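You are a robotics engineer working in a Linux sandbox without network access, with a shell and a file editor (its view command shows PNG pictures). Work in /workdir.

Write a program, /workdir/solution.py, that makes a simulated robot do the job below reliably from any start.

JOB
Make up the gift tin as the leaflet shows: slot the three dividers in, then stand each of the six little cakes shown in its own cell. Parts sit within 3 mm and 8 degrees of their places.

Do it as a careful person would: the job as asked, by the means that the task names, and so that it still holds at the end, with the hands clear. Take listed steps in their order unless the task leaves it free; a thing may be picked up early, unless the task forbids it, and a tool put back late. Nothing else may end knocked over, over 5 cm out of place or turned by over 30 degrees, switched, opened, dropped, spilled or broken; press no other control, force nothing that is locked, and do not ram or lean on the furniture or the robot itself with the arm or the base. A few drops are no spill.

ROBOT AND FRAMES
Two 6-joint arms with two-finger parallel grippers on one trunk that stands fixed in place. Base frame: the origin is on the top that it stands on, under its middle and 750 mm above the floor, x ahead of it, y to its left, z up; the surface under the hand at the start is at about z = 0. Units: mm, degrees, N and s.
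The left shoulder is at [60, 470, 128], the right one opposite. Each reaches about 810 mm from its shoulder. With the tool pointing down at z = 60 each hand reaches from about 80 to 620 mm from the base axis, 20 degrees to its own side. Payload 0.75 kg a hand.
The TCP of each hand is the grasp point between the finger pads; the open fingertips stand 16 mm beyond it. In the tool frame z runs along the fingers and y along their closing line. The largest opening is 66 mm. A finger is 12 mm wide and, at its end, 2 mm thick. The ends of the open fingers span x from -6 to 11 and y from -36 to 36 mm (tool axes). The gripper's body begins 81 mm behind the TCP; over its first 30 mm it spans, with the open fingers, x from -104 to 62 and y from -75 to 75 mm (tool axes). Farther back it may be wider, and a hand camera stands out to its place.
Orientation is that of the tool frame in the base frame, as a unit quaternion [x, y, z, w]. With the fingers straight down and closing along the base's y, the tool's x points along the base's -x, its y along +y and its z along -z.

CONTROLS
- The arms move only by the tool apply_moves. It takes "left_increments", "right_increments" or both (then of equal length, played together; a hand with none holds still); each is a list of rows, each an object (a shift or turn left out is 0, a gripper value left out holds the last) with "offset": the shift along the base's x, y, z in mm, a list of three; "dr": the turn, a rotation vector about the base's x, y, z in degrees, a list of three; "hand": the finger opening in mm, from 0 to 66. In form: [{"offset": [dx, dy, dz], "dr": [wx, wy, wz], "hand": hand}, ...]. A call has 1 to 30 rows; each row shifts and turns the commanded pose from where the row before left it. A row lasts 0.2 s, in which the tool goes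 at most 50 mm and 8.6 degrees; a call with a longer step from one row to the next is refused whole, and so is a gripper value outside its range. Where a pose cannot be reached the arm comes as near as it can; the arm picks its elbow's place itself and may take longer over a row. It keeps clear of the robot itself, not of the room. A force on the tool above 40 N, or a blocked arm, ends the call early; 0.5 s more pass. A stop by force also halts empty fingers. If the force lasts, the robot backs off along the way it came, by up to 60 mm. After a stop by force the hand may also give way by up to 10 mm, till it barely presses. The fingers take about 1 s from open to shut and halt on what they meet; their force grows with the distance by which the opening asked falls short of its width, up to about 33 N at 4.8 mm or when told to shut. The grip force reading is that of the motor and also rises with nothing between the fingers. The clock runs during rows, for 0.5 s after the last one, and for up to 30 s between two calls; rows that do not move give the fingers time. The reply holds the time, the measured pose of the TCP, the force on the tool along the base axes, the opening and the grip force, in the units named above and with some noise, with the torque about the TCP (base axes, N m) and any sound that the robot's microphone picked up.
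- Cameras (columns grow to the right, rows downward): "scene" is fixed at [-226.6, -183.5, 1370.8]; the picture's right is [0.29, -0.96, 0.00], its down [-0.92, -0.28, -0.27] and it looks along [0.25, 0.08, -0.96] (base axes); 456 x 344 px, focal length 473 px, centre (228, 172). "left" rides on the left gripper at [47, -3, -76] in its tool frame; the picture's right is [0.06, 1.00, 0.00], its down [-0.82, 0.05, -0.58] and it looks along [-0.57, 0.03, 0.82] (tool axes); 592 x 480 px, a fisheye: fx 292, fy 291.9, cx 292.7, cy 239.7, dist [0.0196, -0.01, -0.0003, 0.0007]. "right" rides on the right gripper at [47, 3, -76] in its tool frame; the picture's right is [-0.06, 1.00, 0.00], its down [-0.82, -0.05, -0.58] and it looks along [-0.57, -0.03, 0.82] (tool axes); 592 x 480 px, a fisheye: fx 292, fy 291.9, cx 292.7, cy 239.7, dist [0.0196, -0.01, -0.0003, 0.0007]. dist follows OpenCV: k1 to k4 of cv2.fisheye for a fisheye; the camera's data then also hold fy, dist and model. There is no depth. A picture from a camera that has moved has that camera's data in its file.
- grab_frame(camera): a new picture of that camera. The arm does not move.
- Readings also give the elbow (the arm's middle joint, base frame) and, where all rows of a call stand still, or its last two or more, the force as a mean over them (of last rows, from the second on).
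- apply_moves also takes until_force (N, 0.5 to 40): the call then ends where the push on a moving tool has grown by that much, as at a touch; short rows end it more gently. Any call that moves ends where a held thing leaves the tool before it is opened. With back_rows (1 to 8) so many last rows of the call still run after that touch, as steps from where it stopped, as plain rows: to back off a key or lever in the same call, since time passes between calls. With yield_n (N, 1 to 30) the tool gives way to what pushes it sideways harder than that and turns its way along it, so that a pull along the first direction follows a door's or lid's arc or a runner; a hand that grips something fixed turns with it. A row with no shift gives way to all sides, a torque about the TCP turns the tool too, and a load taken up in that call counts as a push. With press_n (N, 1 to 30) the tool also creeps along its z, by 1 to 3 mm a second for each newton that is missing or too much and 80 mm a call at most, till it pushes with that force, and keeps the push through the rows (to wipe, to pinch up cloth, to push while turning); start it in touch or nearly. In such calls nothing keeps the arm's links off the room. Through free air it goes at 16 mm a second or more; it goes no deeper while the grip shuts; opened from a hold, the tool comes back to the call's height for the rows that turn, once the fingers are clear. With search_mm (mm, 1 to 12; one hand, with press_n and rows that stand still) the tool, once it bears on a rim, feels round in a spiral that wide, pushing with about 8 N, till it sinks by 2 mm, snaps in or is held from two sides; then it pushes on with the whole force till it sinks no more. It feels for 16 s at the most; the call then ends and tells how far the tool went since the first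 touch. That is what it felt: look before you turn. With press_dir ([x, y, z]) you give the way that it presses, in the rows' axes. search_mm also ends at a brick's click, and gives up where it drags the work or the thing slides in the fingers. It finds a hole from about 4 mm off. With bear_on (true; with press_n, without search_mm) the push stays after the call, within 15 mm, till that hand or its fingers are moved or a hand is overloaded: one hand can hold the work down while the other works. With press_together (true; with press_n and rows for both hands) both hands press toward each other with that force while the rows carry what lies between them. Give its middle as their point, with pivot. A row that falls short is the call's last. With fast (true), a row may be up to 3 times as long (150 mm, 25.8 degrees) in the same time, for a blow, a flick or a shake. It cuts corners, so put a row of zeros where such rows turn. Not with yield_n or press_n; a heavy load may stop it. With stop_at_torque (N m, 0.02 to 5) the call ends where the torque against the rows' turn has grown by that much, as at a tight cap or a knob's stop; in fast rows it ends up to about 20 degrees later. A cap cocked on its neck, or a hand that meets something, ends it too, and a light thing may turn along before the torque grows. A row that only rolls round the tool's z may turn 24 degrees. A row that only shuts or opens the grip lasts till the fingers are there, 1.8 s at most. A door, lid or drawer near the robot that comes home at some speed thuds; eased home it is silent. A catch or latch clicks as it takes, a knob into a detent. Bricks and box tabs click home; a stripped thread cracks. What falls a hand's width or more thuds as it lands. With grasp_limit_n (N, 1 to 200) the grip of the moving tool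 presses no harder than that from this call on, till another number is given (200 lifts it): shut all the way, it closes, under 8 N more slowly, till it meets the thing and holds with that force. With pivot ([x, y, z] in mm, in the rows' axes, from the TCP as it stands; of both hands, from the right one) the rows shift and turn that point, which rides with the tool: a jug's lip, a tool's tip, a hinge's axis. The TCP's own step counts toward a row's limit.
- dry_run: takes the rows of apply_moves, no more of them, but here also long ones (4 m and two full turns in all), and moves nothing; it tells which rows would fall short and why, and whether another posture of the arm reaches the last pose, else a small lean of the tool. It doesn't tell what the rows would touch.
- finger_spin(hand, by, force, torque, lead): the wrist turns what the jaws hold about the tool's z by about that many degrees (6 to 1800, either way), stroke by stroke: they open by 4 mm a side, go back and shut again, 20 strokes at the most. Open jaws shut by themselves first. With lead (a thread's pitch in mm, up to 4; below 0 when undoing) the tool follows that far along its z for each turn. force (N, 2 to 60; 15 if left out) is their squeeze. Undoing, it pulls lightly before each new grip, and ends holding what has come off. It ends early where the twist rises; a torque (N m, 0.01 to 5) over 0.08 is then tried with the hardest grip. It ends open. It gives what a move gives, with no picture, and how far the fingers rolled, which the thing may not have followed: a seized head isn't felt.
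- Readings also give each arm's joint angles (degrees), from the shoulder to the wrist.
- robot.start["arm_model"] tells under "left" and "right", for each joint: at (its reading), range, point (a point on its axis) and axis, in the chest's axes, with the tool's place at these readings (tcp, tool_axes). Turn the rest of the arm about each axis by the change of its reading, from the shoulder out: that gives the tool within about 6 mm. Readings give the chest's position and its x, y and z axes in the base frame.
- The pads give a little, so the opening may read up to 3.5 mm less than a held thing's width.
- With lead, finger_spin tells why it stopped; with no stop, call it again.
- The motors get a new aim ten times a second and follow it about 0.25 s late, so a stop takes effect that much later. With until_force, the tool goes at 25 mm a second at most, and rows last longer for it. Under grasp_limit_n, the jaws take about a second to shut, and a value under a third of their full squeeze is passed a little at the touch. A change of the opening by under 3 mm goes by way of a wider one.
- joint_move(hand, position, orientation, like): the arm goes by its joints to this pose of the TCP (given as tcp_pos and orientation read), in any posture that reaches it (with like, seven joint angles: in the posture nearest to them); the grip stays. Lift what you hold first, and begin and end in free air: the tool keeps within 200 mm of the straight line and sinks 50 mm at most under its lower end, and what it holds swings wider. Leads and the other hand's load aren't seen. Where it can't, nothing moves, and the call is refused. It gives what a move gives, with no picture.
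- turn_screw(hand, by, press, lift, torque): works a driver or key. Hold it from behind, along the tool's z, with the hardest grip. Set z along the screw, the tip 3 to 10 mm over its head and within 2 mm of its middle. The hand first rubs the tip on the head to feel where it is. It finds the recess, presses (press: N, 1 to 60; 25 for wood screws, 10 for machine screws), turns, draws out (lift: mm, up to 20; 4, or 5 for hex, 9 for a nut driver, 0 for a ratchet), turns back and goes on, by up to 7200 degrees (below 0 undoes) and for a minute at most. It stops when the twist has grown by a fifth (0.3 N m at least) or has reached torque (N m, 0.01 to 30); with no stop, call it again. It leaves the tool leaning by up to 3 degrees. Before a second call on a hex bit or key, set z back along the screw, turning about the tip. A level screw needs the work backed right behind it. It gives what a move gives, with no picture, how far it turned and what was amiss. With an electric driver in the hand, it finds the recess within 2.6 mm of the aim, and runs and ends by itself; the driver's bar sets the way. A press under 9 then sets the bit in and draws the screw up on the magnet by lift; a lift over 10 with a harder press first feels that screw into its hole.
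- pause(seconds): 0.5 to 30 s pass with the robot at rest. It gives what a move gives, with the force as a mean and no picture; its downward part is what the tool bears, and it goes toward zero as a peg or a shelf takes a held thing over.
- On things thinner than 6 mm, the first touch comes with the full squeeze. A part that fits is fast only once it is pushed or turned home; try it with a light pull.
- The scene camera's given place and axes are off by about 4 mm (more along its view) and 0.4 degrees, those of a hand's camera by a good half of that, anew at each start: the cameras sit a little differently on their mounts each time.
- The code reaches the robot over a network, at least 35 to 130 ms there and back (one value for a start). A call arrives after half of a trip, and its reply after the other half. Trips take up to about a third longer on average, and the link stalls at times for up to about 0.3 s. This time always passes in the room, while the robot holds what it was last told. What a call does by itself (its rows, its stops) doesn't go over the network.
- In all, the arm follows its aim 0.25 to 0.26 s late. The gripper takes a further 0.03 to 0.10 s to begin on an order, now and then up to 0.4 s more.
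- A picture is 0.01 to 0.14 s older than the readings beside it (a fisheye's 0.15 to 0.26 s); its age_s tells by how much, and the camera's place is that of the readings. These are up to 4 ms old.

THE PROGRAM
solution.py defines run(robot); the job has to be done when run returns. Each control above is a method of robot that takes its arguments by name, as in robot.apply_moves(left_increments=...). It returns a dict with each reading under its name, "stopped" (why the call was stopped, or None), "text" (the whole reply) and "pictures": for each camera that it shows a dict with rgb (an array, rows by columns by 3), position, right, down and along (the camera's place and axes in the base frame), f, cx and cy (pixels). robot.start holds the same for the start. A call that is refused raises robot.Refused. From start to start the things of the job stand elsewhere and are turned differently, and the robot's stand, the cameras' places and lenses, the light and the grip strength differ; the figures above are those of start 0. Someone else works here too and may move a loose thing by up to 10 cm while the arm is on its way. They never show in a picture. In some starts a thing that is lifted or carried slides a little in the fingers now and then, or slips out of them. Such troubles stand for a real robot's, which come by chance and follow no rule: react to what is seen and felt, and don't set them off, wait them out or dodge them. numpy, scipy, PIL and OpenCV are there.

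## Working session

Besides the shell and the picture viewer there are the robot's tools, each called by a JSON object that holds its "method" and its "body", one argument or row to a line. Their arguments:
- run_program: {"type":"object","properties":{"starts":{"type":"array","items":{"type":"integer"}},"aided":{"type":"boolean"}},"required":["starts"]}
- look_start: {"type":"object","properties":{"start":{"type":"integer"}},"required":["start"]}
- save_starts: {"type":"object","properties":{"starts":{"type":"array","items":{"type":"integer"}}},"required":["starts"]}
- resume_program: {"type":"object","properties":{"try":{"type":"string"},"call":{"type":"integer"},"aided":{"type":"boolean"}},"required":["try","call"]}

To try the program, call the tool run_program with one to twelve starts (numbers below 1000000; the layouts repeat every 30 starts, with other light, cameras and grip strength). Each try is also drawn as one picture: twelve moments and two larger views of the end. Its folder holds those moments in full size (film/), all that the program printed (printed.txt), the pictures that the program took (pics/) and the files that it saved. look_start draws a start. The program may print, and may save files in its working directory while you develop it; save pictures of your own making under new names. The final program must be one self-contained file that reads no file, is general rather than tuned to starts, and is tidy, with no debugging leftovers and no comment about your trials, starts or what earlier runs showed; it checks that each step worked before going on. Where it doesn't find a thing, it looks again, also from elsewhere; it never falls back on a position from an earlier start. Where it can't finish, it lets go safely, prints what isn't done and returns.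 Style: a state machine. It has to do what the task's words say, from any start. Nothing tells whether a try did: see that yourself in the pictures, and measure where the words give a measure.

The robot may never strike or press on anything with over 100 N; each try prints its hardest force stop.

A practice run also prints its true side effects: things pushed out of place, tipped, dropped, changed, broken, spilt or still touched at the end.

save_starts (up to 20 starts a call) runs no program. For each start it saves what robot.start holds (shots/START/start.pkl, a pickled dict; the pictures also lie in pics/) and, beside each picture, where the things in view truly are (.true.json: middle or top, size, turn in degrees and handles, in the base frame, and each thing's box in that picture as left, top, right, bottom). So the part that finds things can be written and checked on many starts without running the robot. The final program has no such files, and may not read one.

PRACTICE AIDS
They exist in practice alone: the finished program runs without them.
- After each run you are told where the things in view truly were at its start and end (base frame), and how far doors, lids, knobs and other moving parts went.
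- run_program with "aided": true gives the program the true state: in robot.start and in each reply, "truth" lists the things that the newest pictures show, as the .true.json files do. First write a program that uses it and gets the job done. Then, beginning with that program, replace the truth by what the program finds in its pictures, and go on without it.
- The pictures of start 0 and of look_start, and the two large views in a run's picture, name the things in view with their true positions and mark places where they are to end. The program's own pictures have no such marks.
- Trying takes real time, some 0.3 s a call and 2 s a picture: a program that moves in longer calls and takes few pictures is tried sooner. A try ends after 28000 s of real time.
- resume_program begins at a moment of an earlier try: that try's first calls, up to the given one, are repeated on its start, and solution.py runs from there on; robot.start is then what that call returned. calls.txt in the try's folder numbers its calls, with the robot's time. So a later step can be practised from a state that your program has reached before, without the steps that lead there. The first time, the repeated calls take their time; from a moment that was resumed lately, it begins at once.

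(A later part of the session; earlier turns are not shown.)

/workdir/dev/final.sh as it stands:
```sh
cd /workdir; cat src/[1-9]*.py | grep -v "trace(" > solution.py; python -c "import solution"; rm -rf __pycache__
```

```bash
cd /workdir && sh dev/final.sh && python dev/lint.py; awk 'length>120' solution.py | wc -l; cat src/10_geometry.py src/20_vision.py
```

```text
unused globals ['run']
Pose ; Solid ; View ; Edge ; Match ; Trouble ; Blocked ; Lost ; TinMoved ; Linkage ; Calibration ; Lag ; Arm ; Part ; Divider ; Crop ; Cake ; Scene ; Planner ; State ; Job ['prepare', 'survey', 'read_leaflet', 'next_part', 'check_fit', 'choose_grip', 'pick', 'drag', 'slot_in', 'final_check', 'recover', 'give_up', 'finish']; 
unused in find {'supports'}
unused in track {'supports'}
attrs never read set()
blank runs 0 trailing 0
0
"""Make up the gift tin: slot the three dividers in, then stand the six cakes in their cells.

The arms' readings are off by millimetres and degrees, so all fine work is done by sight.
Each picture of a hand's camera is matched to the edges of the board and the tin; that tells
where the hand truly is and teaches the arm its own errors. The job itself is a state machine.
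Units are mm and degrees throughout.
"""
import functools
import itertools
import math
from collections import Counter, namedtuple
from enum import Enum, auto

import cv2
import numpy as np
from scipy import linalg, ndimage
from scipy.sparse.csgraph import dijkstra
from scipy.spatial.distance import cdist
from scipy.spatial.transform import Rotation

# ---------------------------------------------------------------- geometry

X, Y, Z = np.eye(3)


def first(pair):
    return pair[0]


def cheapest(options, further, limit=math.inf):
    """Of (cost, option) pairs, the one that costs least with further(option) added, or (inf, None)."""
    best = math.inf, None
    for cost, option in sorted(options, key=first):
        if cost >= min(best[0], limit):
            break
        best = min(best, (cost + further(option), option), key=first)
    return best


def turn(vector):
    """Rotation matrix of a rotation vector."""
    return cv2.Rodrigues(np.radians(np.asarray(vector, float)))[0]


def turn_vector(matrix):
    return Rotation.from_matrix(matrix).as_rotvec(degrees=True)


def unit(vectors):
    return vectors / (np.linalg.norm(vectors, axis=-1, keepdims=True) + 1e-12)


def angle_between(a, b):
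    return np.degrees(np.arccos(np.clip(unit(a) @ unit(b), -1, 1)))


def heading(vector):
    return np.degrees(np.arctan2(vector[1], vector[0]))


def wrap(angle, period=360):
    return (angle + period / 2) % period - period / 2


def ramp(values, zero_at, one_at):
    return np.clip((values - zero_at) / (one_at - zero_at), 0, 1)


class Pose:
    """A frame: its origin p and its axes, the columns of R."""

    def __init__(self, p=(0, 0, 0), R=np.eye(3)):
        self.p = np.array(p, float)
        self.R = R

    def __matmul__(self, other):
        return Pose(self.p + self.R @ other.p, self.R @ other.R)

    def inverse(self):
        return Pose(-self.p @ self.R, self.R.T)

    def to_world(self, points):
        return np.asarray(points, float) @ self.R.T + self.p

    def to_local(self, points):
        return (np.asarray(points, float) - self.p) @ self.R

    def shifted(self, shift):
        return Pose(self.p + shift, self.R)

    def nudged(self, step):
        """Shifted by step[:3] and turned about its origin by step[3:6]."""
        return Pose(self.p + step[:3], turn(step[3:6]) @ self.R)

    def moved(self, step):
        """The same, along and about its own axes."""
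        return self @ Pose().nudged(step)

    def spun(self, angle):
        return self @ Pose(R=turn(Z * angle))

    def slid(self, step):
        """Moved in the level plane by (x, y, yaw)."""
        return Pose(self.p + (step[0], step[1], 0), turn(Z * step[2]) @ self.R)

    def step_from(self, other):
        return np.r_[self.p - other.p, turn_vector(self.R @ other.R.T)]

    @property
    def tilt(self):
        return angle_between(self.R[:, 2], Z)


def facing(place, direction):
    """The frame at place whose z has this direction and whose y is level."""
    return Pose(place, turn(Z * heading(direction)) @ turn(Y * angle_between(direction, Z)))


def between(one, two):
    """The level frame on the table midway between two poses, with its x toward the second."""
    return Pose((one.p + two.p) * (0.5, 0.5, 0), turn(Z * heading(two.p - one.p)))


def pointing_down(place, yaw=0.0, lean=0.0):
    """Tool pose with the fingers down; a positive lean makes its camera look more steeply."""
    return Pose(place, turn(Z * yaw) @ turn(Y * (180 + lean)))


class Solid(namedtuple("Solid", "pose half round", defaults=(False,))):
    """A box, or a cylinder about its z."""

    def distance(self, points):
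        local = np.abs(self.pose.to_local(points))
        if self.round:
            local[..., 0], local[..., 1] = np.hypot(local[..., 0], local[..., 1]), 0
        beyond = local - self.half
        return np.linalg.norm(np.maximum(beyond, 0), axis=-1) + np.minimum(beyond.max(-1), 0)

    def hides(self, eye, points):
        start = self.pose.to_local(eye)
        way = self.pose.to_local(points) - start + 1e-9
        if self.round:  # as a box that faces the eye
            start, way = (vectors @ turn(Z * heading(start)) for vectors in (start, way))
        low, high = (-np.array(self.half) - start) / way, (self.half - start) / way
        enter, leave = np.minimum(low, high).max(-1), np.maximum(low, high).min(-1)
        return (enter < leave) & (enter > 0) & (enter < 1)

    def skin(self, spacing):
        """Points all over the box's faces."""
        grid = lattice(*(np.linspace(-half, half, int(2 * half / spacing) + 2) for half in self.half)).reshape(-1, 3)
        return self.pose.to_world(grid[np.isclose(np.abs(grid), self.half).any(1)])

    def carried_by(self, pose):
        return self._replace(pose=pose @ self.pose)


def lattice(*axes):
    return np.stack(np.meshgrid(*axes, indexing="ij"), -1)


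def hidden(solids, eye, points):
    return sum((solid.hides(eye, points) for solid in solids), np.zeros(points.shape[:-1])) > 0


def clearance(solids, points, enough=60.0):
    """Least distance between the solids and the points, counted up to enough."""
    middle = points.mean(0)
    radius = np.linalg.norm(points - middle, axis=1).max()
    for solid in solids:
        if math.dist(middle, solid.pose.p) - math.hypot(*solid.half) - radius < enough:
            enough = min(enough, solid.distance(points).min())
    return enough


# ---------------------------------------------------------------- pictures

BOARD_RGB = np.array([120.0, 155.0, 175.0])  # pictures are balanced so that the board has this colour


def chroma(rgb):
    """Log red/green, log blue/green and brightness."""
    rgb = rgb + 4
    return np.log(rgb[..., 0] / rgb[..., 1]), np.log(rgb[..., 2] / rgb[..., 1]), rgb.max(-1)


def is_board(rgb):
    r, b, v = chroma(rgb)
    return ramp(r, -0.08, -0.15) * ramp(r, -0.45, -0.38) * ramp(b, 0.02, 0.06) * ramp(v, 45, 65)


def is_wood(rgb):
    r, b, v = chroma(rgb)
    return ramp(r, 0.04, 0.1) * ramp(b, -0.15, -0.25) * ramp(b, -0.75, -0.6) * ramp(v, 50, 80)


def is_tin(rgb):
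    r, b, v = chroma(rgb)
    return ramp(r, 0, -0.08) * ramp(b, 0.08, 0.03) * ramp(b, -0.5, -0.4) * ramp(v, 135, 115)


def is_lining(rgb):
    r, b, v = chroma(rgb)
    return (ramp(r, -0.2, -0.13) * ramp(r, 0.12, 0.06) * ramp(b, -0.3, -0.22) * ramp(b, 0.04, -0.02)
            * ramp(v, 40, 60))


def is_gold(rgb):
    r, b, v = chroma(rgb)
    return (ramp(r, -0.2, -0.12) * ramp(r, 0.2, 0.14) * ramp(b, -0.17, -0.25) * ramp(b, -0.75, -0.65)
            * ramp(v, 25, 40))


def is_card(rgb):
    """The dividers' gold, where it cannot be taken for wood."""
    r, b, _ = chroma(rgb)
    return is_gold(rgb) * ramp(b + 2 * r, -0.17, -0.23)


def is_paper(rgb):
    r, b, v = chroma(rgb)
    return (ramp(r, -0.16, -0.11) * ramp(r, 0.06, 0.02) * ramp(b, -0.2, -0.13) * ramp(b, 0.09, 0.05)
            * ramp(v, 80, 110))


def is_cup(rgb):
    r, b, v = chroma(rgb)
    return np.maximum(ramp(v, 60, 45), ramp(v, 130, 100) * ramp(r + b, -0.12, -0.07) * ramp(r, -0.02, 0.04))


def is_brown(rgb):
    """The cups' colour, where it cannot be taken for a shadow in the tin."""
    r, b, v = chroma(rgb)
    return ramp(v, 130, 100) * ramp(1.7 * r + b, -0.05, 0.01) * ramp(r, 0, 0.06)


def brighter(inside, outside):
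    return ramp(outside.sum(-1) / (inside.sum(-1) + 10), 1.15, 1.4)


def greener(inside, outside):
    return ramp(sum(chroma(outside)[:2]) - sum(chroma(inside)[:2]), 0.04, 0.1)


def board_top_edge(inside, outside):
    return is_board(inside) * is_wood(outside)


def board_foot_edge(inside, outside):
    r, b, _ = chroma(inside)
    return ramp(r, 0.05, -0.05) * ramp(b, -0.25, -0.1) * is_wood(outside)


def tin_outer_edge(inside, outside):
    return is_tin(inside) * is_board(outside) * np.maximum(brighter(inside, outside), greener(inside, outside))


def tin_inner_edge(inside, outside):
    return is_tin(inside) * is_lining(outside) * np.maximum(brighter(inside, outside), greener(inside, outside))


def gold_edge(inside, outside):
    (r, b, _), (outer_r, outer_b, _) = chroma(inside), chroma(outside)
    golden = ramp(r, -0.24, -0.17) * ramp(r, 0.2, 0.14) * ramp(b + 2 * r, -0.1, -0.18) * ramp(b, -0.04, -0.12)
    stands_out = np.maximum(is_wood(outside), brighter(outside, inside)) * (1 - is_card(outside))
    return np.maximum(golden * ramp(r - b - outer_r + outer_b, 0.1, 0.18), is_card(inside) * stands_out)


def paper_edge(inside, outside):
    return is_paper(inside) * is_wood(outside)


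def stand_edge(inside, outside):
    (r, b, _), (outer_r, outer_b, _) = chroma(inside), chroma(outside)
    return ramp(r, -0.16, -0.11) * ramp(r - b, 0.12, 0.06) * ramp(outer_r - outer_b, 0.08, 0.14)


def finger_edge(inside, outside):
    return ramp(inside.max(-1), 130, 100) * brighter(inside, outside)


def disc(size):
    return cv2.getStructuringElement(cv2.MORPH_ELLIPSE, (size, size))


def enclosed(layer):
    """How far each spot has the layer on all four sides of it."""
    return np.min([np.rot90(np.maximum.accumulate(np.rot90(layer, k)), -k) for k in range(4)], 0)


def balance(colours, gain):
    """Gains that give the board its known colour. A camera keeps its tint, but not its exposure."""
    if gain is None:
        r, b, v = chroma(colours)
        blueness = np.where((v > 95) & (r < -0.03) & (b > -0.06) & (r + b < 0.04), b - r, -1)
        board = blueness >= np.sort(blueness)[-300] - 0.05
        return BOARD_RGB / np.median(colours[board], 0)
    board = is_board(colours * gain) > 0.5
    if board.sum() < 1000:
        return gain
    return gain * min(BOARD_RGB[1] / np.percentile(colours[board, 1] * gain[1], 60), 1.25)


def developed(raw, gain):
    """The balanced picture, with overexposed channels guessed: as the board's blue, as wood, as pink or as white."""
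    rgb = raw * gain.astype(np.float32)
    red, green, blue = np.moveaxis(rgb, -1, 0)
    clipped = ramp(raw, 244, 252)
    cool = red[..., None] * np.float32(BOARD_RGB / BOARD_RGB[0]) * (1 - clipped[..., :1])
    green = np.maximum(green, 1.03 * blue * clipped[..., 1])
    wooden, pink = np.minimum(1.72 * green - 0.8 * blue, 1.15 * green), 3 * blue - 2 * green
    warm = np.dstack([np.maximum(wooden, pink), green, blue]) * clipped[..., :1]
    return rgb + clipped * np.maximum(cool + warm - rgb, 0)


def camera_pose(picture):
    axes = np.array([picture["right"], picture["down"], picture["along"]], float).T
    return Pose(picture["position"], Rotation.from_matrix(axes).as_matrix())


class View:
    """A colour-balanced picture with its camera."""

    def __init__(self, picture, gain=None):
        self.focal = np.array([picture["f"], picture.get("fy", picture["f"])])
        self.centre = np.array([picture["cx"], picture["cy"]])
        self.fisheye = picture.get("dist")
        self.camera = camera_pose(picture)
        rgb = np.asarray(picture["rgb"], np.float32)
        self.gain = balance(cv2.blur(rgb, (5, 5))[::2, ::2].reshape(-1, 3), gain)
        self.rgb = developed(rgb, self.gain)
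        self.burnt = ramp(np.median(rgb, -1), 244, 252)  # where too little of the colour is left
        self.smooth = cv2.GaussianBlur(self.rgb, (0, 0), 0.8)
        self.usable = np.zeros(rgb.shape[:2], np.uint8)
        self.usable[3:-3, 3:-3] = 1
        self.screens = []  # the other arm, where it was when the picture was taken

    def distort(self, angle):
        return 1 + np.polyval(np.r_[self.fisheye[::-1], 0], angle ** 2)

    def pixels(self, points):
        """Where points given in the camera's own frame appear."""
        if self.fisheye is None:
            return points[..., :2] / np.maximum(points[..., 2:], 1) * self.focal + self.centre
        radius = np.linalg.norm(points[..., :2], axis=-1, keepdims=True) + 1e-9
        angle = np.arctan2(radius, points[..., 2:])
        return points[..., :2] * (angle * self.distort(angle) / radius) * self.focal + self.centre

    def project(self, points):
        return self.pixels(self.camera.to_local(points))

    def rays(self, pixels):
        flat = (np.asarray(pixels, float) - self.centre) / self.focal
        depth = np.ones_like(flat[..., :1])
        if self.fisheye is not None:
            angle = seen = np.linalg.norm(flat, axis=-1, keepdims=True)
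            for _ in range(4):
                angle = seen / self.distort(angle)
            flat, depth = unit(flat) * np.sin(angle), np.cos(angle)
        return unit(np.concatenate([flat, depth], -1)) @ self.camera.R.T

    def at_height(self, pixels, height):
        rays = self.rays(pixels)
        return self.camera.p + rays * (height - self.camera.p[2]) / np.minimum(rays[..., 2:], -1e-3)

    def sample(self, pixels, image=None):
        image = self.rgb if image is None else image
        grid = np.clip(pixels, -50, 5000).astype(np.float32).reshape(len(pixels), -1, 2)
        return cv2.remap(image, grid, None, cv2.INTER_LINEAR).reshape(pixels.shape[:-1] + image.shape[2:])

    def shows(self, pixels):
        return self.sample(pixels, self.usable) > 0

    def sees(self, points, screens):
        return self.shows(self.project(points)) & ~hidden(self.screens + screens, self.camera.p, points)

    def sighting(self, outline, place, screens=()):
        """Of a thing whose pose in the world is place(x)."""
        return Sighting(self, outline, lambda x: self.camera.inverse() @ place(x), screens)

    def find_pattern(self, patches, middle, reach, yaws, step=4.0):
        """The level pose near middle at which patches (evidence, centre, half) hold most evidence."""
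        extent = reach + max(np.abs(centre).max() + max(half) for _, centre, half in patches)
        ticks = np.arange(-extent, extent + step, step)
        flat = lattice(ticks, ticks, [0])[:, :, 0]
        allowed = np.linalg.norm(flat, axis=-1) < reach
        found = []
        for yaw in yaws:
            frame = Pose(middle, turn(Z * yaw))
            pixels = self.project(frame.to_world(flat))
            score = 0
            for evidence, centre, half in patches:
                size = np.array(half) // step * 2 + 1
                mean = ndimage.uniform_filter(self.sample(pixels, evidence * self.usable), size)
                score = score + np.roll(mean, np.round(np.divide(centre, -step)).astype(int), (0, 1))[allowed]
            found.append((score.max(), Pose(frame.to_world(flat[allowed][score.argmax()]) * (1, 1, 0), frame.R)))
        return max(found, key=first)

    def find_edges(self, pixels, normals, reach, test, gap):
        """Offset along each normal to the likeliest edge that passes test, and the trust in it."""
        steps = np.arange(-reach - gap - 2, reach + gap + 3)
        along = normals[:, None, None, ::-1] * (-1, 1) * np.array([-1.5, 0, 1.5])[:, None]
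        lines = pixels[:, None] + normals[:, None] * steps[:, None]
        profile = ndimage.gaussian_filter1d(self.sample(lines[:, :, None] + along).mean(2), 0.7, axis=1)
        at = np.arange(gap + 2, len(steps) - gap - 2)
        inside, outside = profile[:, at - gap], profile[:, at + gap]
        change, gradient = unit(outside - inside), np.gradient(profile, axis=1)
        before, slope, after = ((gradient[:, at + k] * change).sum(2) for k in (-1, 0, 1))
        trust = test(inside, outside) * (slope >= before) * (slope > after) * ramp(slope, 2, 7)
        trust = trust * self.shows(lines[:, at])
        score = trust * np.sqrt(np.abs(slope)) * np.exp(-(steps[at] / reach) ** 2)
        best = np.arange(len(pixels)), score.argmax(1)
        fraction = 0.5 * (before - after)[best] / np.minimum((before - 2 * slope + after)[best], -1e-6)
        return steps[at][best[1]] + np.clip(fraction, -0.5, 0.5), trust[best]


class Edge(namedtuple("Edge", "points along outward test gap", defaults=(3,))):
    """Points on a thing's outline, with the colour test for its two sides."""

    def where(self, keep):
        return self._replace(points=self.points[keep], along=self.along[keep], outward=self.outward[keep])


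def straight_edges(lines, test, spacing, **options):
    """An Edge through all the given (start, end, outward) lines."""
    parts = []
    for start, end, outward in lines:
        way = np.subtract(end, start)
        count = max(2, int(np.linalg.norm(way) / spacing))
        parts.append([np.linspace(start, end, count), np.tile(unit(way), (count, 1)), np.tile(outward, (count, 1))])
    return Edge(*(np.vstack(column) for column in zip(*parts)), test, **options)


# outline(eye) lists a thing's edges as seen from eye, place(x) is its pose in the camera's frame
# for parameters x, and screens are the solids that may hide it.
Sighting = namedtuple("Sighting", "view outline place screens", defaults=((),))


class Match(namedtuple("Match", "x information pull stiffness found sought")):
    """Fitted parameters, what the pictures told of them, and the edge points found and sought in each."""

    def about(self, block):
        """Information and pull on some of the parameters, allowing for the doubt in the others."""
        rest = np.setdiff1d(np.arange(len(self.x)), block)
        share = np.linalg.solve((self.information + self.stiffness)[rest][:, rest], self.information[rest][:, block]).T
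        information = self.information[block] - share @ self.information[rest]
        return information[:, block], self.pull[block] - share @ self.pull[rest]

    @property
    def share(self):
        return self.found.sum() / max(self.sought.sum(), 10)


def match_edges(sightings, prior, reaches):
    """Fit parameters, believed to be zero with covariance prior, to edges sought ever more narrowly."""
    x = np.zeros(len(prior))
    stiffness = np.linalg.inv(prior)

    def misses(guess):
        return [((view.pixels(place(guess).to_world(seen[:, :3])) - seen[:, 3:5]) * seen[:, 5:7]).sum(1)
                for (view, _, place, _), seen in zip(sightings, measured)]

    for reach in reaches:
        measured = [measure_edges(sighting, x, reach) for sighting in sightings]
        noise = max(0.5, reach / 6)
        trust = np.concatenate([seen[:, 7] for seen in measured])
        for _ in range(3):
            miss = np.concatenate(misses(x))
            slopes = np.array([np.concatenate(misses(x + 1e-3 * step)) - miss for step in np.eye(len(x))]) / 1e-3
            weighted = slopes * trust / (6 * (noise ** 2 + miss ** 2))
            information = weighted @ slopes.T
            pull = information @ x - weighted @ miss
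            x = np.linalg.solve(information + stiffness, pull)
    found = [((seen[:, 7] > 0.3) & (np.abs(miss) < 1.3)).sum() for seen, miss in zip(measured, misses(x))]
    return Match(x, information, pull, stiffness, np.array(found), np.array([len(seen) for seen in measured]))


def measure_edges(sighting, x, reach):
    """One row for each edge point in view: the point, where it was found, the normal there and the trust."""
    view, pose = sighting.view, sighting.place(x)
    screens = [*view.screens, *sighting.screens]
    rows = [np.zeros((0, 8))]
    for edge in sighting.outline(pose.inverse().p):
        if len(edge.points):
            points = pose.to_world(edge.points)
            covered = hidden(screens, view.camera.p, view.camera.to_world(points))
            edge = edge.where(view.shows(view.pixels(points)) & ~covered)
        if len(edge.points):
            pixels, ahead, out = (view.pixels(pose.to_world(edge.points + 0.1 * step))
                                  for step in (0, edge.along, edge.outward))
            normals = unit(ahead - pixels)[:, ::-1] * (-1, 1)
            normals *= np.sign(((out - pixels) * normals).sum(1, keepdims=True))
            offset, trust = view.find_edges(pixels, normals, reach, edge.test, edge.gap)
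            rows.append(np.c_[edge.points, pixels + normals * offset[:, None], normals, trust])
    return np.vstack(rows)


def spread(*sigmas):
    return np.diag(np.square(np.array(sigmas, float)))
```

```bash
cd /workdir && cat src/30_arm.py src/40_things.py
```

```text
# ---------------------------------------------------------------- the arms

OPEN = 66.0
STILL = {"offset": [0, 0, 0]}
TIP = np.array([3.1, 0.0, 16.0])  # middle between the fingertips, tool frame

# Corners of one finger in the tool frame; y counts from the face of its tip.
FINGER_BLADE = np.array([(8, 0, 16), (8, 2, 16), (-1.8, 0, 16), (-1.8, 2, 16),
                         (20, 6, -42), (20, 27, -42), (-23, 6, -42), (-23, 27, -42)])
FINGER_ROOT = np.array([(x, y, z) for x, z in ((28, -40), (34, -52), (-23, -42), (-31, -68), (10, -80))
                        for y in (6, 29)])
FINGER_LINES = [((8.7, 3.5, 12.4), (14.82, 16.82, -18.2), (1, 0.5, 1)),
                ((6, -0.1, 16), (0, -0.1, 16), (0, -1, 0)),
                ((-3.46, 0.33, 11.4), (-17.73, 4.32, -27.7), (0, -1, 0))]

# Finger rail, small camera, large camera and wrist.
HAND = [Solid(Pose(centre), half) for centre, half in (((0, 0, -96), (34, 75, 15)), ((47, 0, -86), (15, 16, 14)),
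                                                       ((-75, 0, -121), (36, 25, 26)), ((0, 0, -170), (36, 36, 60)))]
FOREARM = Solid(Pose((0, 0, 150)), (32, 32, 175))
HAND_SKIN, FOREARM_SKIN = np.vstack([solid.skin(18) for solid in HAND]), FOREARM.skin(35)


class Trouble(Exception):
    """A step did not work. The heavier that weighs, the less often it is tried again."""

    weight = 1


class Blocked(Trouble):
    weight = 6


class Lost(Trouble):
    weight = 10


class TinMoved(Trouble):
    pass


def on_finger(points, opening, side):
    return (np.asarray(points, float) + Y * opening / 2) * (1, side, 1)


@functools.cache
def finger_skin(opening):
    blade = np.linspace(FINGER_BLADE[:4], FINGER_BLADE[4:], 15)
    outside = (blade[:, 1] + blade[:, 3]) / 2
    finger = np.vstack([blade.reshape(-1, 3), outside, FINGER_ROOT])
    return np.vstack([on_finger(finger, opening, side) for side in (-1, 1)])


class Linkage:
    """Kinematics of one arm: waist, shoulder, elbow, forearm roll, wrist bend, wrist roll."""

    def __init__(self, model, chest):
        points = np.array(model["point"], float)
        self.sense = np.sign(model["axis"][0][2])
        self.shoulder = points[1] + chest
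        upper_arm = points[3] - points[1]
        self.upper = np.linalg.norm(upper_arm)
        self.fore = np.linalg.norm(points[5] - points[3])
        self.hand = np.linalg.norm(model["tcp"] - points[5])
        outward = turn(Z * self.sense * model["at"][0])[:, 0]
        self.kink = np.degrees(np.arctan2(upper_arm @ outward, upper_arm[2])) - model["at"][1]
        self.limits = np.delete(np.array(model["range"], float), 2, 0) + (6, -6)
        self.limits[2, 0] = self.kink + 17  # short of a stretched elbow
        self.limits[4, 0] = 14  # short of a straight wrist

    def chain(self, q):
        """Points on the six joints, their axes, and the tool's pose."""
        waist = turn(Z * self.sense * q[0])
        elbow = self.shoulder + waist @ turn(Y * (q[1] + self.kink))[:, 2] * self.upper
        forearm = waist @ turn(Y * (q[1] + q[2])) @ turn(Z * self.sense * q[3])
        wrist = elbow + forearm[:, 2] * self.fore
        tool = forearm @ turn(Y * q[4]) @ turn(Z * self.sense * q[5])
        points = np.array([self.shoulder, self.shoulder, elbow, wrist, wrist, wrist])
        axes = np.array([self.sense * Z, waist[:, 1], waist[:, 1], self.sense * forearm[:, 2], forearm[:, 1],
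                         self.sense * tool[:, 2]])
        return points, axes, Pose(wrist + tool[:, 2] * self.hand, tool)

    def tool(self, q):
        return self.chain(q)[2]

    def jacobian(self, q):
        points, axes, tool = self.chain(q)
        return np.c_[np.radians(np.cross(axes, tool.p - points)), axes].T

    def droop(self, q):
        """How far the hand's weight pulls each joint off its command."""
        points, axes, tool = self.chain(q)
        levers = (axes * np.cross(tool.to_world((-10, 0, -125)) - points, Z)).sum(1)
        return levers * (0, 0.0024, 0.0012, 0.01, 0.011, 0)

    def joints(self, pose):
        wrist = pose.p - self.hand * pose.R[:, 2] - self.shoulder
        span = np.linalg.norm(wrist)

        def corner(near, far):
            return np.degrees(np.arccos(np.clip((near ** 2 + span ** 2 - far ** 2) / (2 * near * span), -1, 1)))

        shoulder = angle_between(wrist, Z) - corner(self.upper, self.fore) - self.kink
        forearm = angle_between(wrist, Z) + corner(self.fore, self.upper)
        rest = (turn(Z * heading(wrist)) @ turn(Y * forearm)).T @ pose.R
        return np.array([self.sense * heading(wrist), shoulder, forearm - shoulder, self.sense * heading(rest[:, 2]),
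                         angle_between(rest[:, 2], Z), self.sense * heading((-rest[2, 0], rest[2, 1]))])

    def margin(self, q):
        """Degrees left to the nearest joint limit."""
        return min((q - self.limits[:, 0]).min(), (self.limits[:, 1] - q).min())

    def stretch(self, q):
        """From 0 for a bent arm to 1 for a stretched one, which is hard to place finely."""
        return ramp(q[2] - self.kink, 60, 20) ** 2


class Calibration:
    """Gaussian process over the joint angles for the true tool pose less the one that is read."""

    JOINT_OFFSET = np.array([1.5, 1.2, 1.5, 3.5, 3.5, 5.0]) ** 2
    JOINT_WAVE = 0.35 ** 2
    CONSTANT = np.array([7, 7, 1, 0.15, 0.15, 0.6]) ** 2
    REGIONAL = np.array([1.2, 1.2, 1.0, 0.2, 0.2, 0.2]) ** 2
    LOCAL = np.array([0.35, 0.35, 0.3, 0.08, 0.08, 0.08]) ** 2

    def __init__(self, linkage):
        self.linkage = linkage
        self.joints, self.jacobians = np.zeros((0, 6)), np.zeros((0, 6, 6))
        self.information, self.pulls = [], []
        self.weights, self.precision = np.zeros(0), np.zeros((0, 0))

    def kernel(self, q, jacobian, others, jacobians):
        apart = (others - q) ** 2
        by_joint = self.JOINT_OFFSET + self.JOINT_WAVE * np.exp(-apart / (2 * 45 ** 2))
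        distance = apart @ np.array([1, 1, 0.4, 0.2, 0.2, 0.05])[:, None]
        direct = (self.CONSTANT + self.REGIONAL * np.exp(-distance / (2 * 20 ** 2))
                  + self.LOCAL * np.exp(-np.sqrt(distance) / 2))
        blocks = (jacobian * by_joint[:, None]) @ jacobians.transpose(0, 2, 1) + direct[:, None] * np.eye(6)
        return blocks.transpose(1, 0, 2).reshape(6, -1)

    def error(self, q):
        return self.kernel(q, self.linkage.jacobian(q), self.joints, self.jacobians) @ self.weights

    def doubt(self, q):
        jacobian = self.linkage.jacobian(q)
        shared = self.kernel(q, jacobian, self.joints, self.jacobians)
        return (self.kernel(q, jacobian, q[None], jacobian[None]) - shared @ self.precision @ shared.T
                + np.diag(self.LOCAL))

    def learn(self, q, information, pull):
        self.joints = np.r_[self.joints, [q]]
        self.jacobians = np.r_[self.jacobians, [self.linkage.jacobian(q)]]
        self.information.append(information)
        self.pulls.append(pull)
        gram = np.vstack([self.kernel(*seen, self.joints, self.jacobians) for seen in zip(self.joints, self.jacobians)])
        gram += np.diag(np.tile(self.LOCAL / 6, len(self.joints)))
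        information = linalg.block_diag(*self.information)
        solved = np.linalg.solve(np.eye(len(gram)) + information @ gram, np.c_[np.concatenate(self.pulls), information])
        self.weights, self.precision = solved[:, 0], solved[:, 1:]


class Lag:
    """Kalman filter for how far each joint rests behind its command: an offset, plus or minus friction."""

    FRICTION = np.array([0.33, 0.63, 0.46, 0.11, 0.09, 0.28])

    def __init__(self):
        self.state = np.r_[np.zeros(6), self.FRICTION]
        self.covariance = spread(*np.ones(6), *self.FRICTION / 8)

    def expected(self, direction):
        return self.state[:6] + self.state[6:] * direction

    def learn(self, travel, lag, jacobian):
        drift = 0.015 + 0.015 * np.abs(travel).max()
        self.covariance += spread(*np.full(6, drift), *self.FRICTION * drift / 40)
        moved, strain = np.abs(travel) > 0.13, lag - self.state[:6]
        stuck = ~moved & (np.abs(strain) > self.state[6:] - 0.05)
        direction, telling = np.sign(np.where(moved, travel, strain)), moved | stuck
        rows = np.c_[np.eye(6), np.diag(direction)][telling]
        inverse = np.linalg.inv(jacobian)[telling]
        noise = 0.24 ** 2 * inverse @ inverse.T + 0.06 ** 2 * np.eye(len(rows))
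        gain = self.covariance @ rows.T @ np.linalg.inv(rows @ self.covariance @ rows.T + noise)
        self.state += gain @ ((lag + 0.05 * stuck * direction)[telling] - rows @ self.state)
        self.state[6:] = np.clip(self.state[6:], 0.6 * self.FRICTION, 1.5 * self.FRICTION)
        self.covariance -= gain @ rows @ self.covariance


class Arm:
    """One arm with its gripper and camera. Poses are true ones, not readings."""

    def __init__(self, robot, side, readings):
        self.robot, self.side, self.readings = robot, side, readings
        self.linkage = Linkage(robot.start["arm_model"][side], np.array(robot.start["chest position"]))
        self.sign = np.sign(self.linkage.shoulder[1])  # of y on its side
        self.calibration = Calibration(self.linkage)
        self.home = pointing_down(self.linkage.shoulder * (1, 0.93, 0) + (230, 0, 180))
        self.mount = self.reading.inverse() @ camera_pose(robot.start["pictures"][side])
        self.gain = None
        self.last_view = None
        self.held = self.grip = None  # the part in the fingers, and the tool's pose in that part's frame
        self.restart()

    def restart(self):
        self.lag = Lag()
        self.command = self.linkage.tool(self.joints + self.linkage.droop(self.joints))

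    @property
    def joints(self):
        """The joint readings, sharpened by the less coarsely rounded reading of the tool."""
        q = np.delete(self.readings[self.side + "_joint angles"], 2)
        tool = Pose(self.readings[self.side + "_tcp_pos"],
                    Rotation.from_quat(self.readings[self.side + "_orientation"]).as_matrix())
        jacobian = self.linkage.jacobian(q)
        miss = tool.step_from(self.linkage.tool(q))
        return q + np.linalg.solve(jacobian.T @ jacobian + 2 * np.eye(6), jacobian.T @ miss)

    @property
    def reading(self):
        return self.linkage.tool(self.joints)

    @property
    def opening(self):
        return max(self.readings[self.side + "_gripper_width"], 0)

    @property
    def pose(self):
        return self.pose_at(self.joints)

    @property
    def load(self):
        """The pose of the held part."""
        return self.pose @ self.grip.inverse()

    def pose_at(self, q):
        return self.linkage.tool(q).nudged(self.calibration.error(q))

    def solve(self, pose):
        """Joint readings at which the tool truly has this pose."""
        q = self.linkage.joints(pose)
        for _ in range(2):
            q = self.linkage.joints(pose.nudged(-self.calibration.error(q)))
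        return q

    def forearm(self, q):
        elbow, wrist = self.linkage.chain(q)[0][2:4]
        return facing(elbow, wrist - elbow)

    def solids(self):
        fingers = [Solid(Pose((0, 0, z)), (x, self.opening / 2 + y, half))
                   for z, half, x, y in ((6, 10, 11, 10), (-17, 13, 18, 22), (-56, 26, 34, 30))]
        tool = self.pose
        return [solid.carried_by(tool) for solid in fingers + HAND] + [FOREARM.carried_by(self.forearm(self.joints))]

    def send(self, rows, **options):
        reply = self.robot.apply_moves(**{self.side + "_increments": rows}, **options)
        self.readings.update(reply)
        if reply["stopped"] or "out of reach" in reply["text"]:
            self.restart()
            why = reply["stopped"] or "it can go no farther"
            raise (Blocked if "force" in why or "blocked" in why else Trouble)(f"{self.side} arm: {why}")

    def rows_to(self, q, direction):
        """Rows that command each joint ahead of a posture by its lag when it goes in this direction."""
        target = self.linkage.tool(q + self.linkage.droop(q) + self.lag.expected(direction))
        step, self.command = target.step_from(self.command), target
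        count = int(max(np.linalg.norm(step[:3]) / 48, np.linalg.norm(step[3:]) / 8.4)) + 1
        return [{"offset": (step[:3] / count).tolist(), "dr": (step[3:] / count).tolist()}] * count

    def follow(self, path, touching=False):
        """Go through joint postures, one a row. At the end the joints are eased, or they would creep on."""
        path = np.array([self.joints, *path])
        rows, direction = [], np.zeros(6)
        for k, q in enumerate(path[1:], 1):
            travel = path[min(k + 2, len(path) - 1)] - path[max(k - 3, 0)]
            direction = np.where(np.abs(travel) > 0.04, np.sign(travel), direction)
            rows += self.rows_to(q, direction)
        pulled_to = self.linkage.joints(self.command)
        rows += [STILL, STILL] + self.rows_to(path[-1], 0)
        for start in range(0, len(rows), 30):
            self.send(rows[start:start + 30])
        q = self.joints
        if not touching and np.abs(q - path[-1]).max() < 4:
            travel = np.ptp(path, axis=0) * direction if len(path) > 5 else q - path[0]
            self.lag.learn(travel, pulled_to - self.linkage.droop(q) - q, self.linkage.jacobian(q))

    def line(self, goal, pace=10.0, touching=False):
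        """Straight move at so many mm a row."""
        start = self.pose
        step = goal.step_from(start)
        count = int(max(np.linalg.norm(step[:3]), 3 * np.linalg.norm(step[3:])) / pace) + 1
        path = [self.solve(start.nudged(step * (k + 1) / count)) for k in range(count)]
        if min(map(self.linkage.margin, path)) < min(-5, self.linkage.margin(self.joints) - 1):
            raise Trouble(f"out of the {self.side} arm's reach")
        self.follow(path, touching)

    def settle(self, goal, tolerance=0.8, pace=10.0):
        """Go to a pose, and again as long as the sticking joints leave the tool beside it."""
        for _ in range(8):
            self.line(goal, pace)
            if self.pose.p[2] > goal.p[2] + 12:
                raise Blocked(f"the {self.side} hand does not come down")
            if np.linalg.norm(goal.step_from(self.pose) * (1, 1, 0.5, 0.5, 0.5, 1)) < tolerance:
                return
            tolerance *= 1.1

    def open_to(self, opening):
        self.send([{"hand": float(min(opening, OPEN))}, STILL])

    def shut(self, force):
        self.send([{"hand": 0.0}, STILL], grasp_limit_n=force)

    def photograph(self):
        view = View(self.robot.grab_frame(camera=self.side)["pictures"][self.side], self.gain)
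        view.camera = self.pose @ self.mount
        self.last_view = view
        return view

    def overlook(self):
        """From home, go and take a picture from high over the table."""
        self.line(pointing_down((250, self.sign * 230, 230), -self.sign * 75, 10), 25)
        self.mask_gripper(self.photograph())
        self.line(self.home, 25)
        return self.last_view

    def mask_gripper(self, view):
        rows, columns = np.indices(view.usable.shape)
        view.usable[np.hypot(columns - view.centre[0], rows - view.centre[1]) > 1.02 * view.focal[0]] = 0
        view.usable[-40:] = 0
        for part, side in itertools.product((FINGER_BLADE, FINGER_ROOT), (-1, 1)):
            corners = view.pixels(self.mount.to_local(on_finger(part, self.opening, side)))
            outline = cv2.convexHull(corners.round().astype(np.int32))
            cv2.fillConvexPoly(view.usable, outline, 0)
            cv2.polylines(view.usable, [outline], True, 0, 7)

    def find_mount(self, view):
        """Learn from the fingers' outline how the camera sits on the gripper."""
        lines = [(on_finger(start, self.opening, side), on_finger(end, self.opening, side), on_finger(out, 0, side))
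                 for start, end, out in FINGER_LINES for side in (-1, 1)]
        edges = [straight_edges(lines, finger_edge, 1.5)]
        match = match_edges([Sighting(view, lambda eye: edges, lambda x: self.mount.nudged(x).inverse())],
                            spread(2, 2, 3, 0.15, 0.15, 0.15), (20, 10, 5, 3))
        if match.share > 0.6:
            self.mount = self.mount.nudged(match.x)
        return match.share > 0.6


# ---------------------------------------------------------------- the things

BOARD_HALF, BOARD_TOP = (130.0, 320.0), 8.0
TIN_RIM_HALF, TIN_FOOT_HALF, TIN_INNER_HALF = (62.1, 91.6), (60.8, 90.3), (58.9, 88.4)
TIN_FLOOR, TIN_RIM = 13.0, 36.0  # heights over the table
CELL = 59.0


def rectangle(half, height, test, spacing, facing=1, **options):
    a, b = half
    lines = [((side * a, 4 - b, height), (side * a, b - 4, height), facing * side * X) for side in (-1, 1)]
    lines += [((4 - a, side * b, height), (a - 4, side * b, height), facing * side * Y) for side in (-1, 1)]
    return straight_edges(lines, test, spacing, **options)


def faces(edge, eye):
    """How squarely the eye sees the wall at each point of a level edge; below 0 it is behind it."""
    sight = eye - edge.points
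    return (sight * edge.outward).sum(1) / np.maximum(sight[:, 2], 1)


BOARD_EDGES = (rectangle(np.subtract(BOARD_HALF, 0.5), BOARD_TOP, board_top_edge, 8),
               rectangle(np.add(BOARD_HALF, 0.4), 0, board_foot_edge, 8))
TIN_EDGES = (rectangle(TIN_RIM_HALF, TIN_RIM - 0.15, tin_outer_edge, 3, gap=2),
             rectangle(TIN_FOOT_HALF, BOARD_TOP, tin_outer_edge, 3),
             rectangle(TIN_INNER_HALF, TIN_RIM, tin_inner_edge, 3, -1, gap=2),
             rectangle(TIN_INNER_HALF, TIN_FLOOR, tin_inner_edge, 3, -1))


def board_outline(eye):
    top, foot = BOARD_EDGES
    return [top.where(faces(top, eye) < 0), foot.where(faces(foot, eye) > 0)]


def tin_outline(eye):
    """A wall seen at a grazing angle mirrors what lies beside it, and then only its rim shows."""
    def off_guides(edge):
        x, y = np.abs(edge.points[:, :2].T)
        return (x > 8) & (np.abs(y - CELL / 2) > 8)

    rim, foot, lip, floor = TIN_EDGES
    edges = [foot.where(faces(foot, eye) > 0.3), rim.where(faces(rim, eye) < 0.12),
             lip.where((faces(lip, eye) < 0.25) & off_guides(lip)),
             floor.where((faces(floor, eye) > 0.25) & off_guides(floor))]
    return edges if angle_between(eye - Z * TIN_RIM, Z) < 72 else edges[:1]


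def ring(radius, height, count=24):
    angles = np.linspace(0, 2 * np.pi, count, endpoint=False)
    return np.c_[radius * np.cos(angles), radius * np.sin(angles), np.full(count, height)]


def stand_outline(eye):
    """The two upright sides of the round foot of the camera's stand."""
    aside = np.degrees(np.arccos(min(STAND_RADIUS / math.hypot(*eye[:2]), 1)))
    sides = [turn(Z * (heading(eye) + angle))[:, 0] for angle in (-aside, aside)]
    lines = [(side * STAND_RADIUS + Z * 8, side * STAND_RADIUS + Z * 36, side) for side in sides]
    return [straight_edges(lines, stand_edge, 2)]


STAND_RADIUS = 50.0
STAND = [Solid(Pose(), (STAND_RADIUS, STAND_RADIUS, 40), True), Solid(Pose(), (32, 32, 103), True),
         Solid(Pose(), (36, 36, 58)), Solid(Pose((-105, 0, 390), turn(Y * -20)), (22, 22, 320), True)]
ARM_BASE = [Solid(Pose(), (110, 110, 6), True), Solid(Pose(), (68, 68, 190), True), Solid(Pose(X * -125), (80, 60, 60))]
KEEP_OUT = [Solid(Pose(), (120, 120, 40), True), Solid(Pose(), (100, 100, 190), True)]  # around an arm's base
# The table, a shelf above it, and walls that may stand right beside the arms' bases.
ROOM = ([Solid(Pose(Z * z), (1500, 1500, 100)) for z in (-100, 660)]
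        + [Solid(Pose(Y * y), (1500, 100, 1500)) for y in (-690, 690)])
BOARD = Solid(Pose(), (*BOARD_HALF, BOARD_TOP))
TIN_BASE = Solid(Pose(), (*TIN_FOOT_HALF, TIN_FLOOR - 1))
PERCH = Solid(Pose(), (*np.add(TIN_RIM_HALF, 8), 37.5))  # the tops of all walls and dividers, as one
TIN_WALLS = ([Solid(Pose(X * x), (1.8, TIN_RIM_HALF[1], TIN_RIM)) for x in (-60.7, 60.7)]
             + [Solid(Pose(Y * y), (TIN_RIM_HALF[0], 1.8, TIN_RIM)) for y in (-90.2, 90.2)]
             + [Solid(Pose((x, y, 0)), (3, 5, TIN_RIM)) for x in (-56, 56) for y in (-CELL / 2, CELL / 2)]
             + [Solid(Pose(Y * y), (5, 3, TIN_RIM)) for y in (-85.5, 85.5)])

# Places in the tin, in the leaflet's order: the long divider, the short ones, the far row, the near row.
LONG_SLOT = Pose(Z * 25, turn(Z * 90))
SHORT_SLOTS = [Pose((0, y, 25)) for y in (-CELL / 2, CELL / 2)]
CELLS = [Pose((x, y, 28)) for x in (CELL / 2, -CELL / 2) for y in (CELL, 0, -CELL)]

SHEET = Pose(Z * 6.3, turn(Y * -60))  # the leaflet's face, from the middle of its foot: x up the sheet, y to the left
SHEET_HALF = 210.0
SHEET_SIDES = [(side * SHEET_HALF, side * SHEET_HALF + X * 120, side) for side in (-Y, Y)]
SHEET_EDGES = straight_edges([(Y * -SHEET_HALF, Y * SHEET_HALF, -X)] + SHEET_SIDES, paper_edge, 4)
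PANEL, PANEL_SCALE = SHEET @ Pose((64.2, -126, 0)), 0.75  # its picture of the tin from above
LEAFLET = [Solid(SHEET @ Pose((145, 0, -50.5)), (155, 225, 50)), Solid(Pose(X * 290), (100, 1500, 1000))]
```

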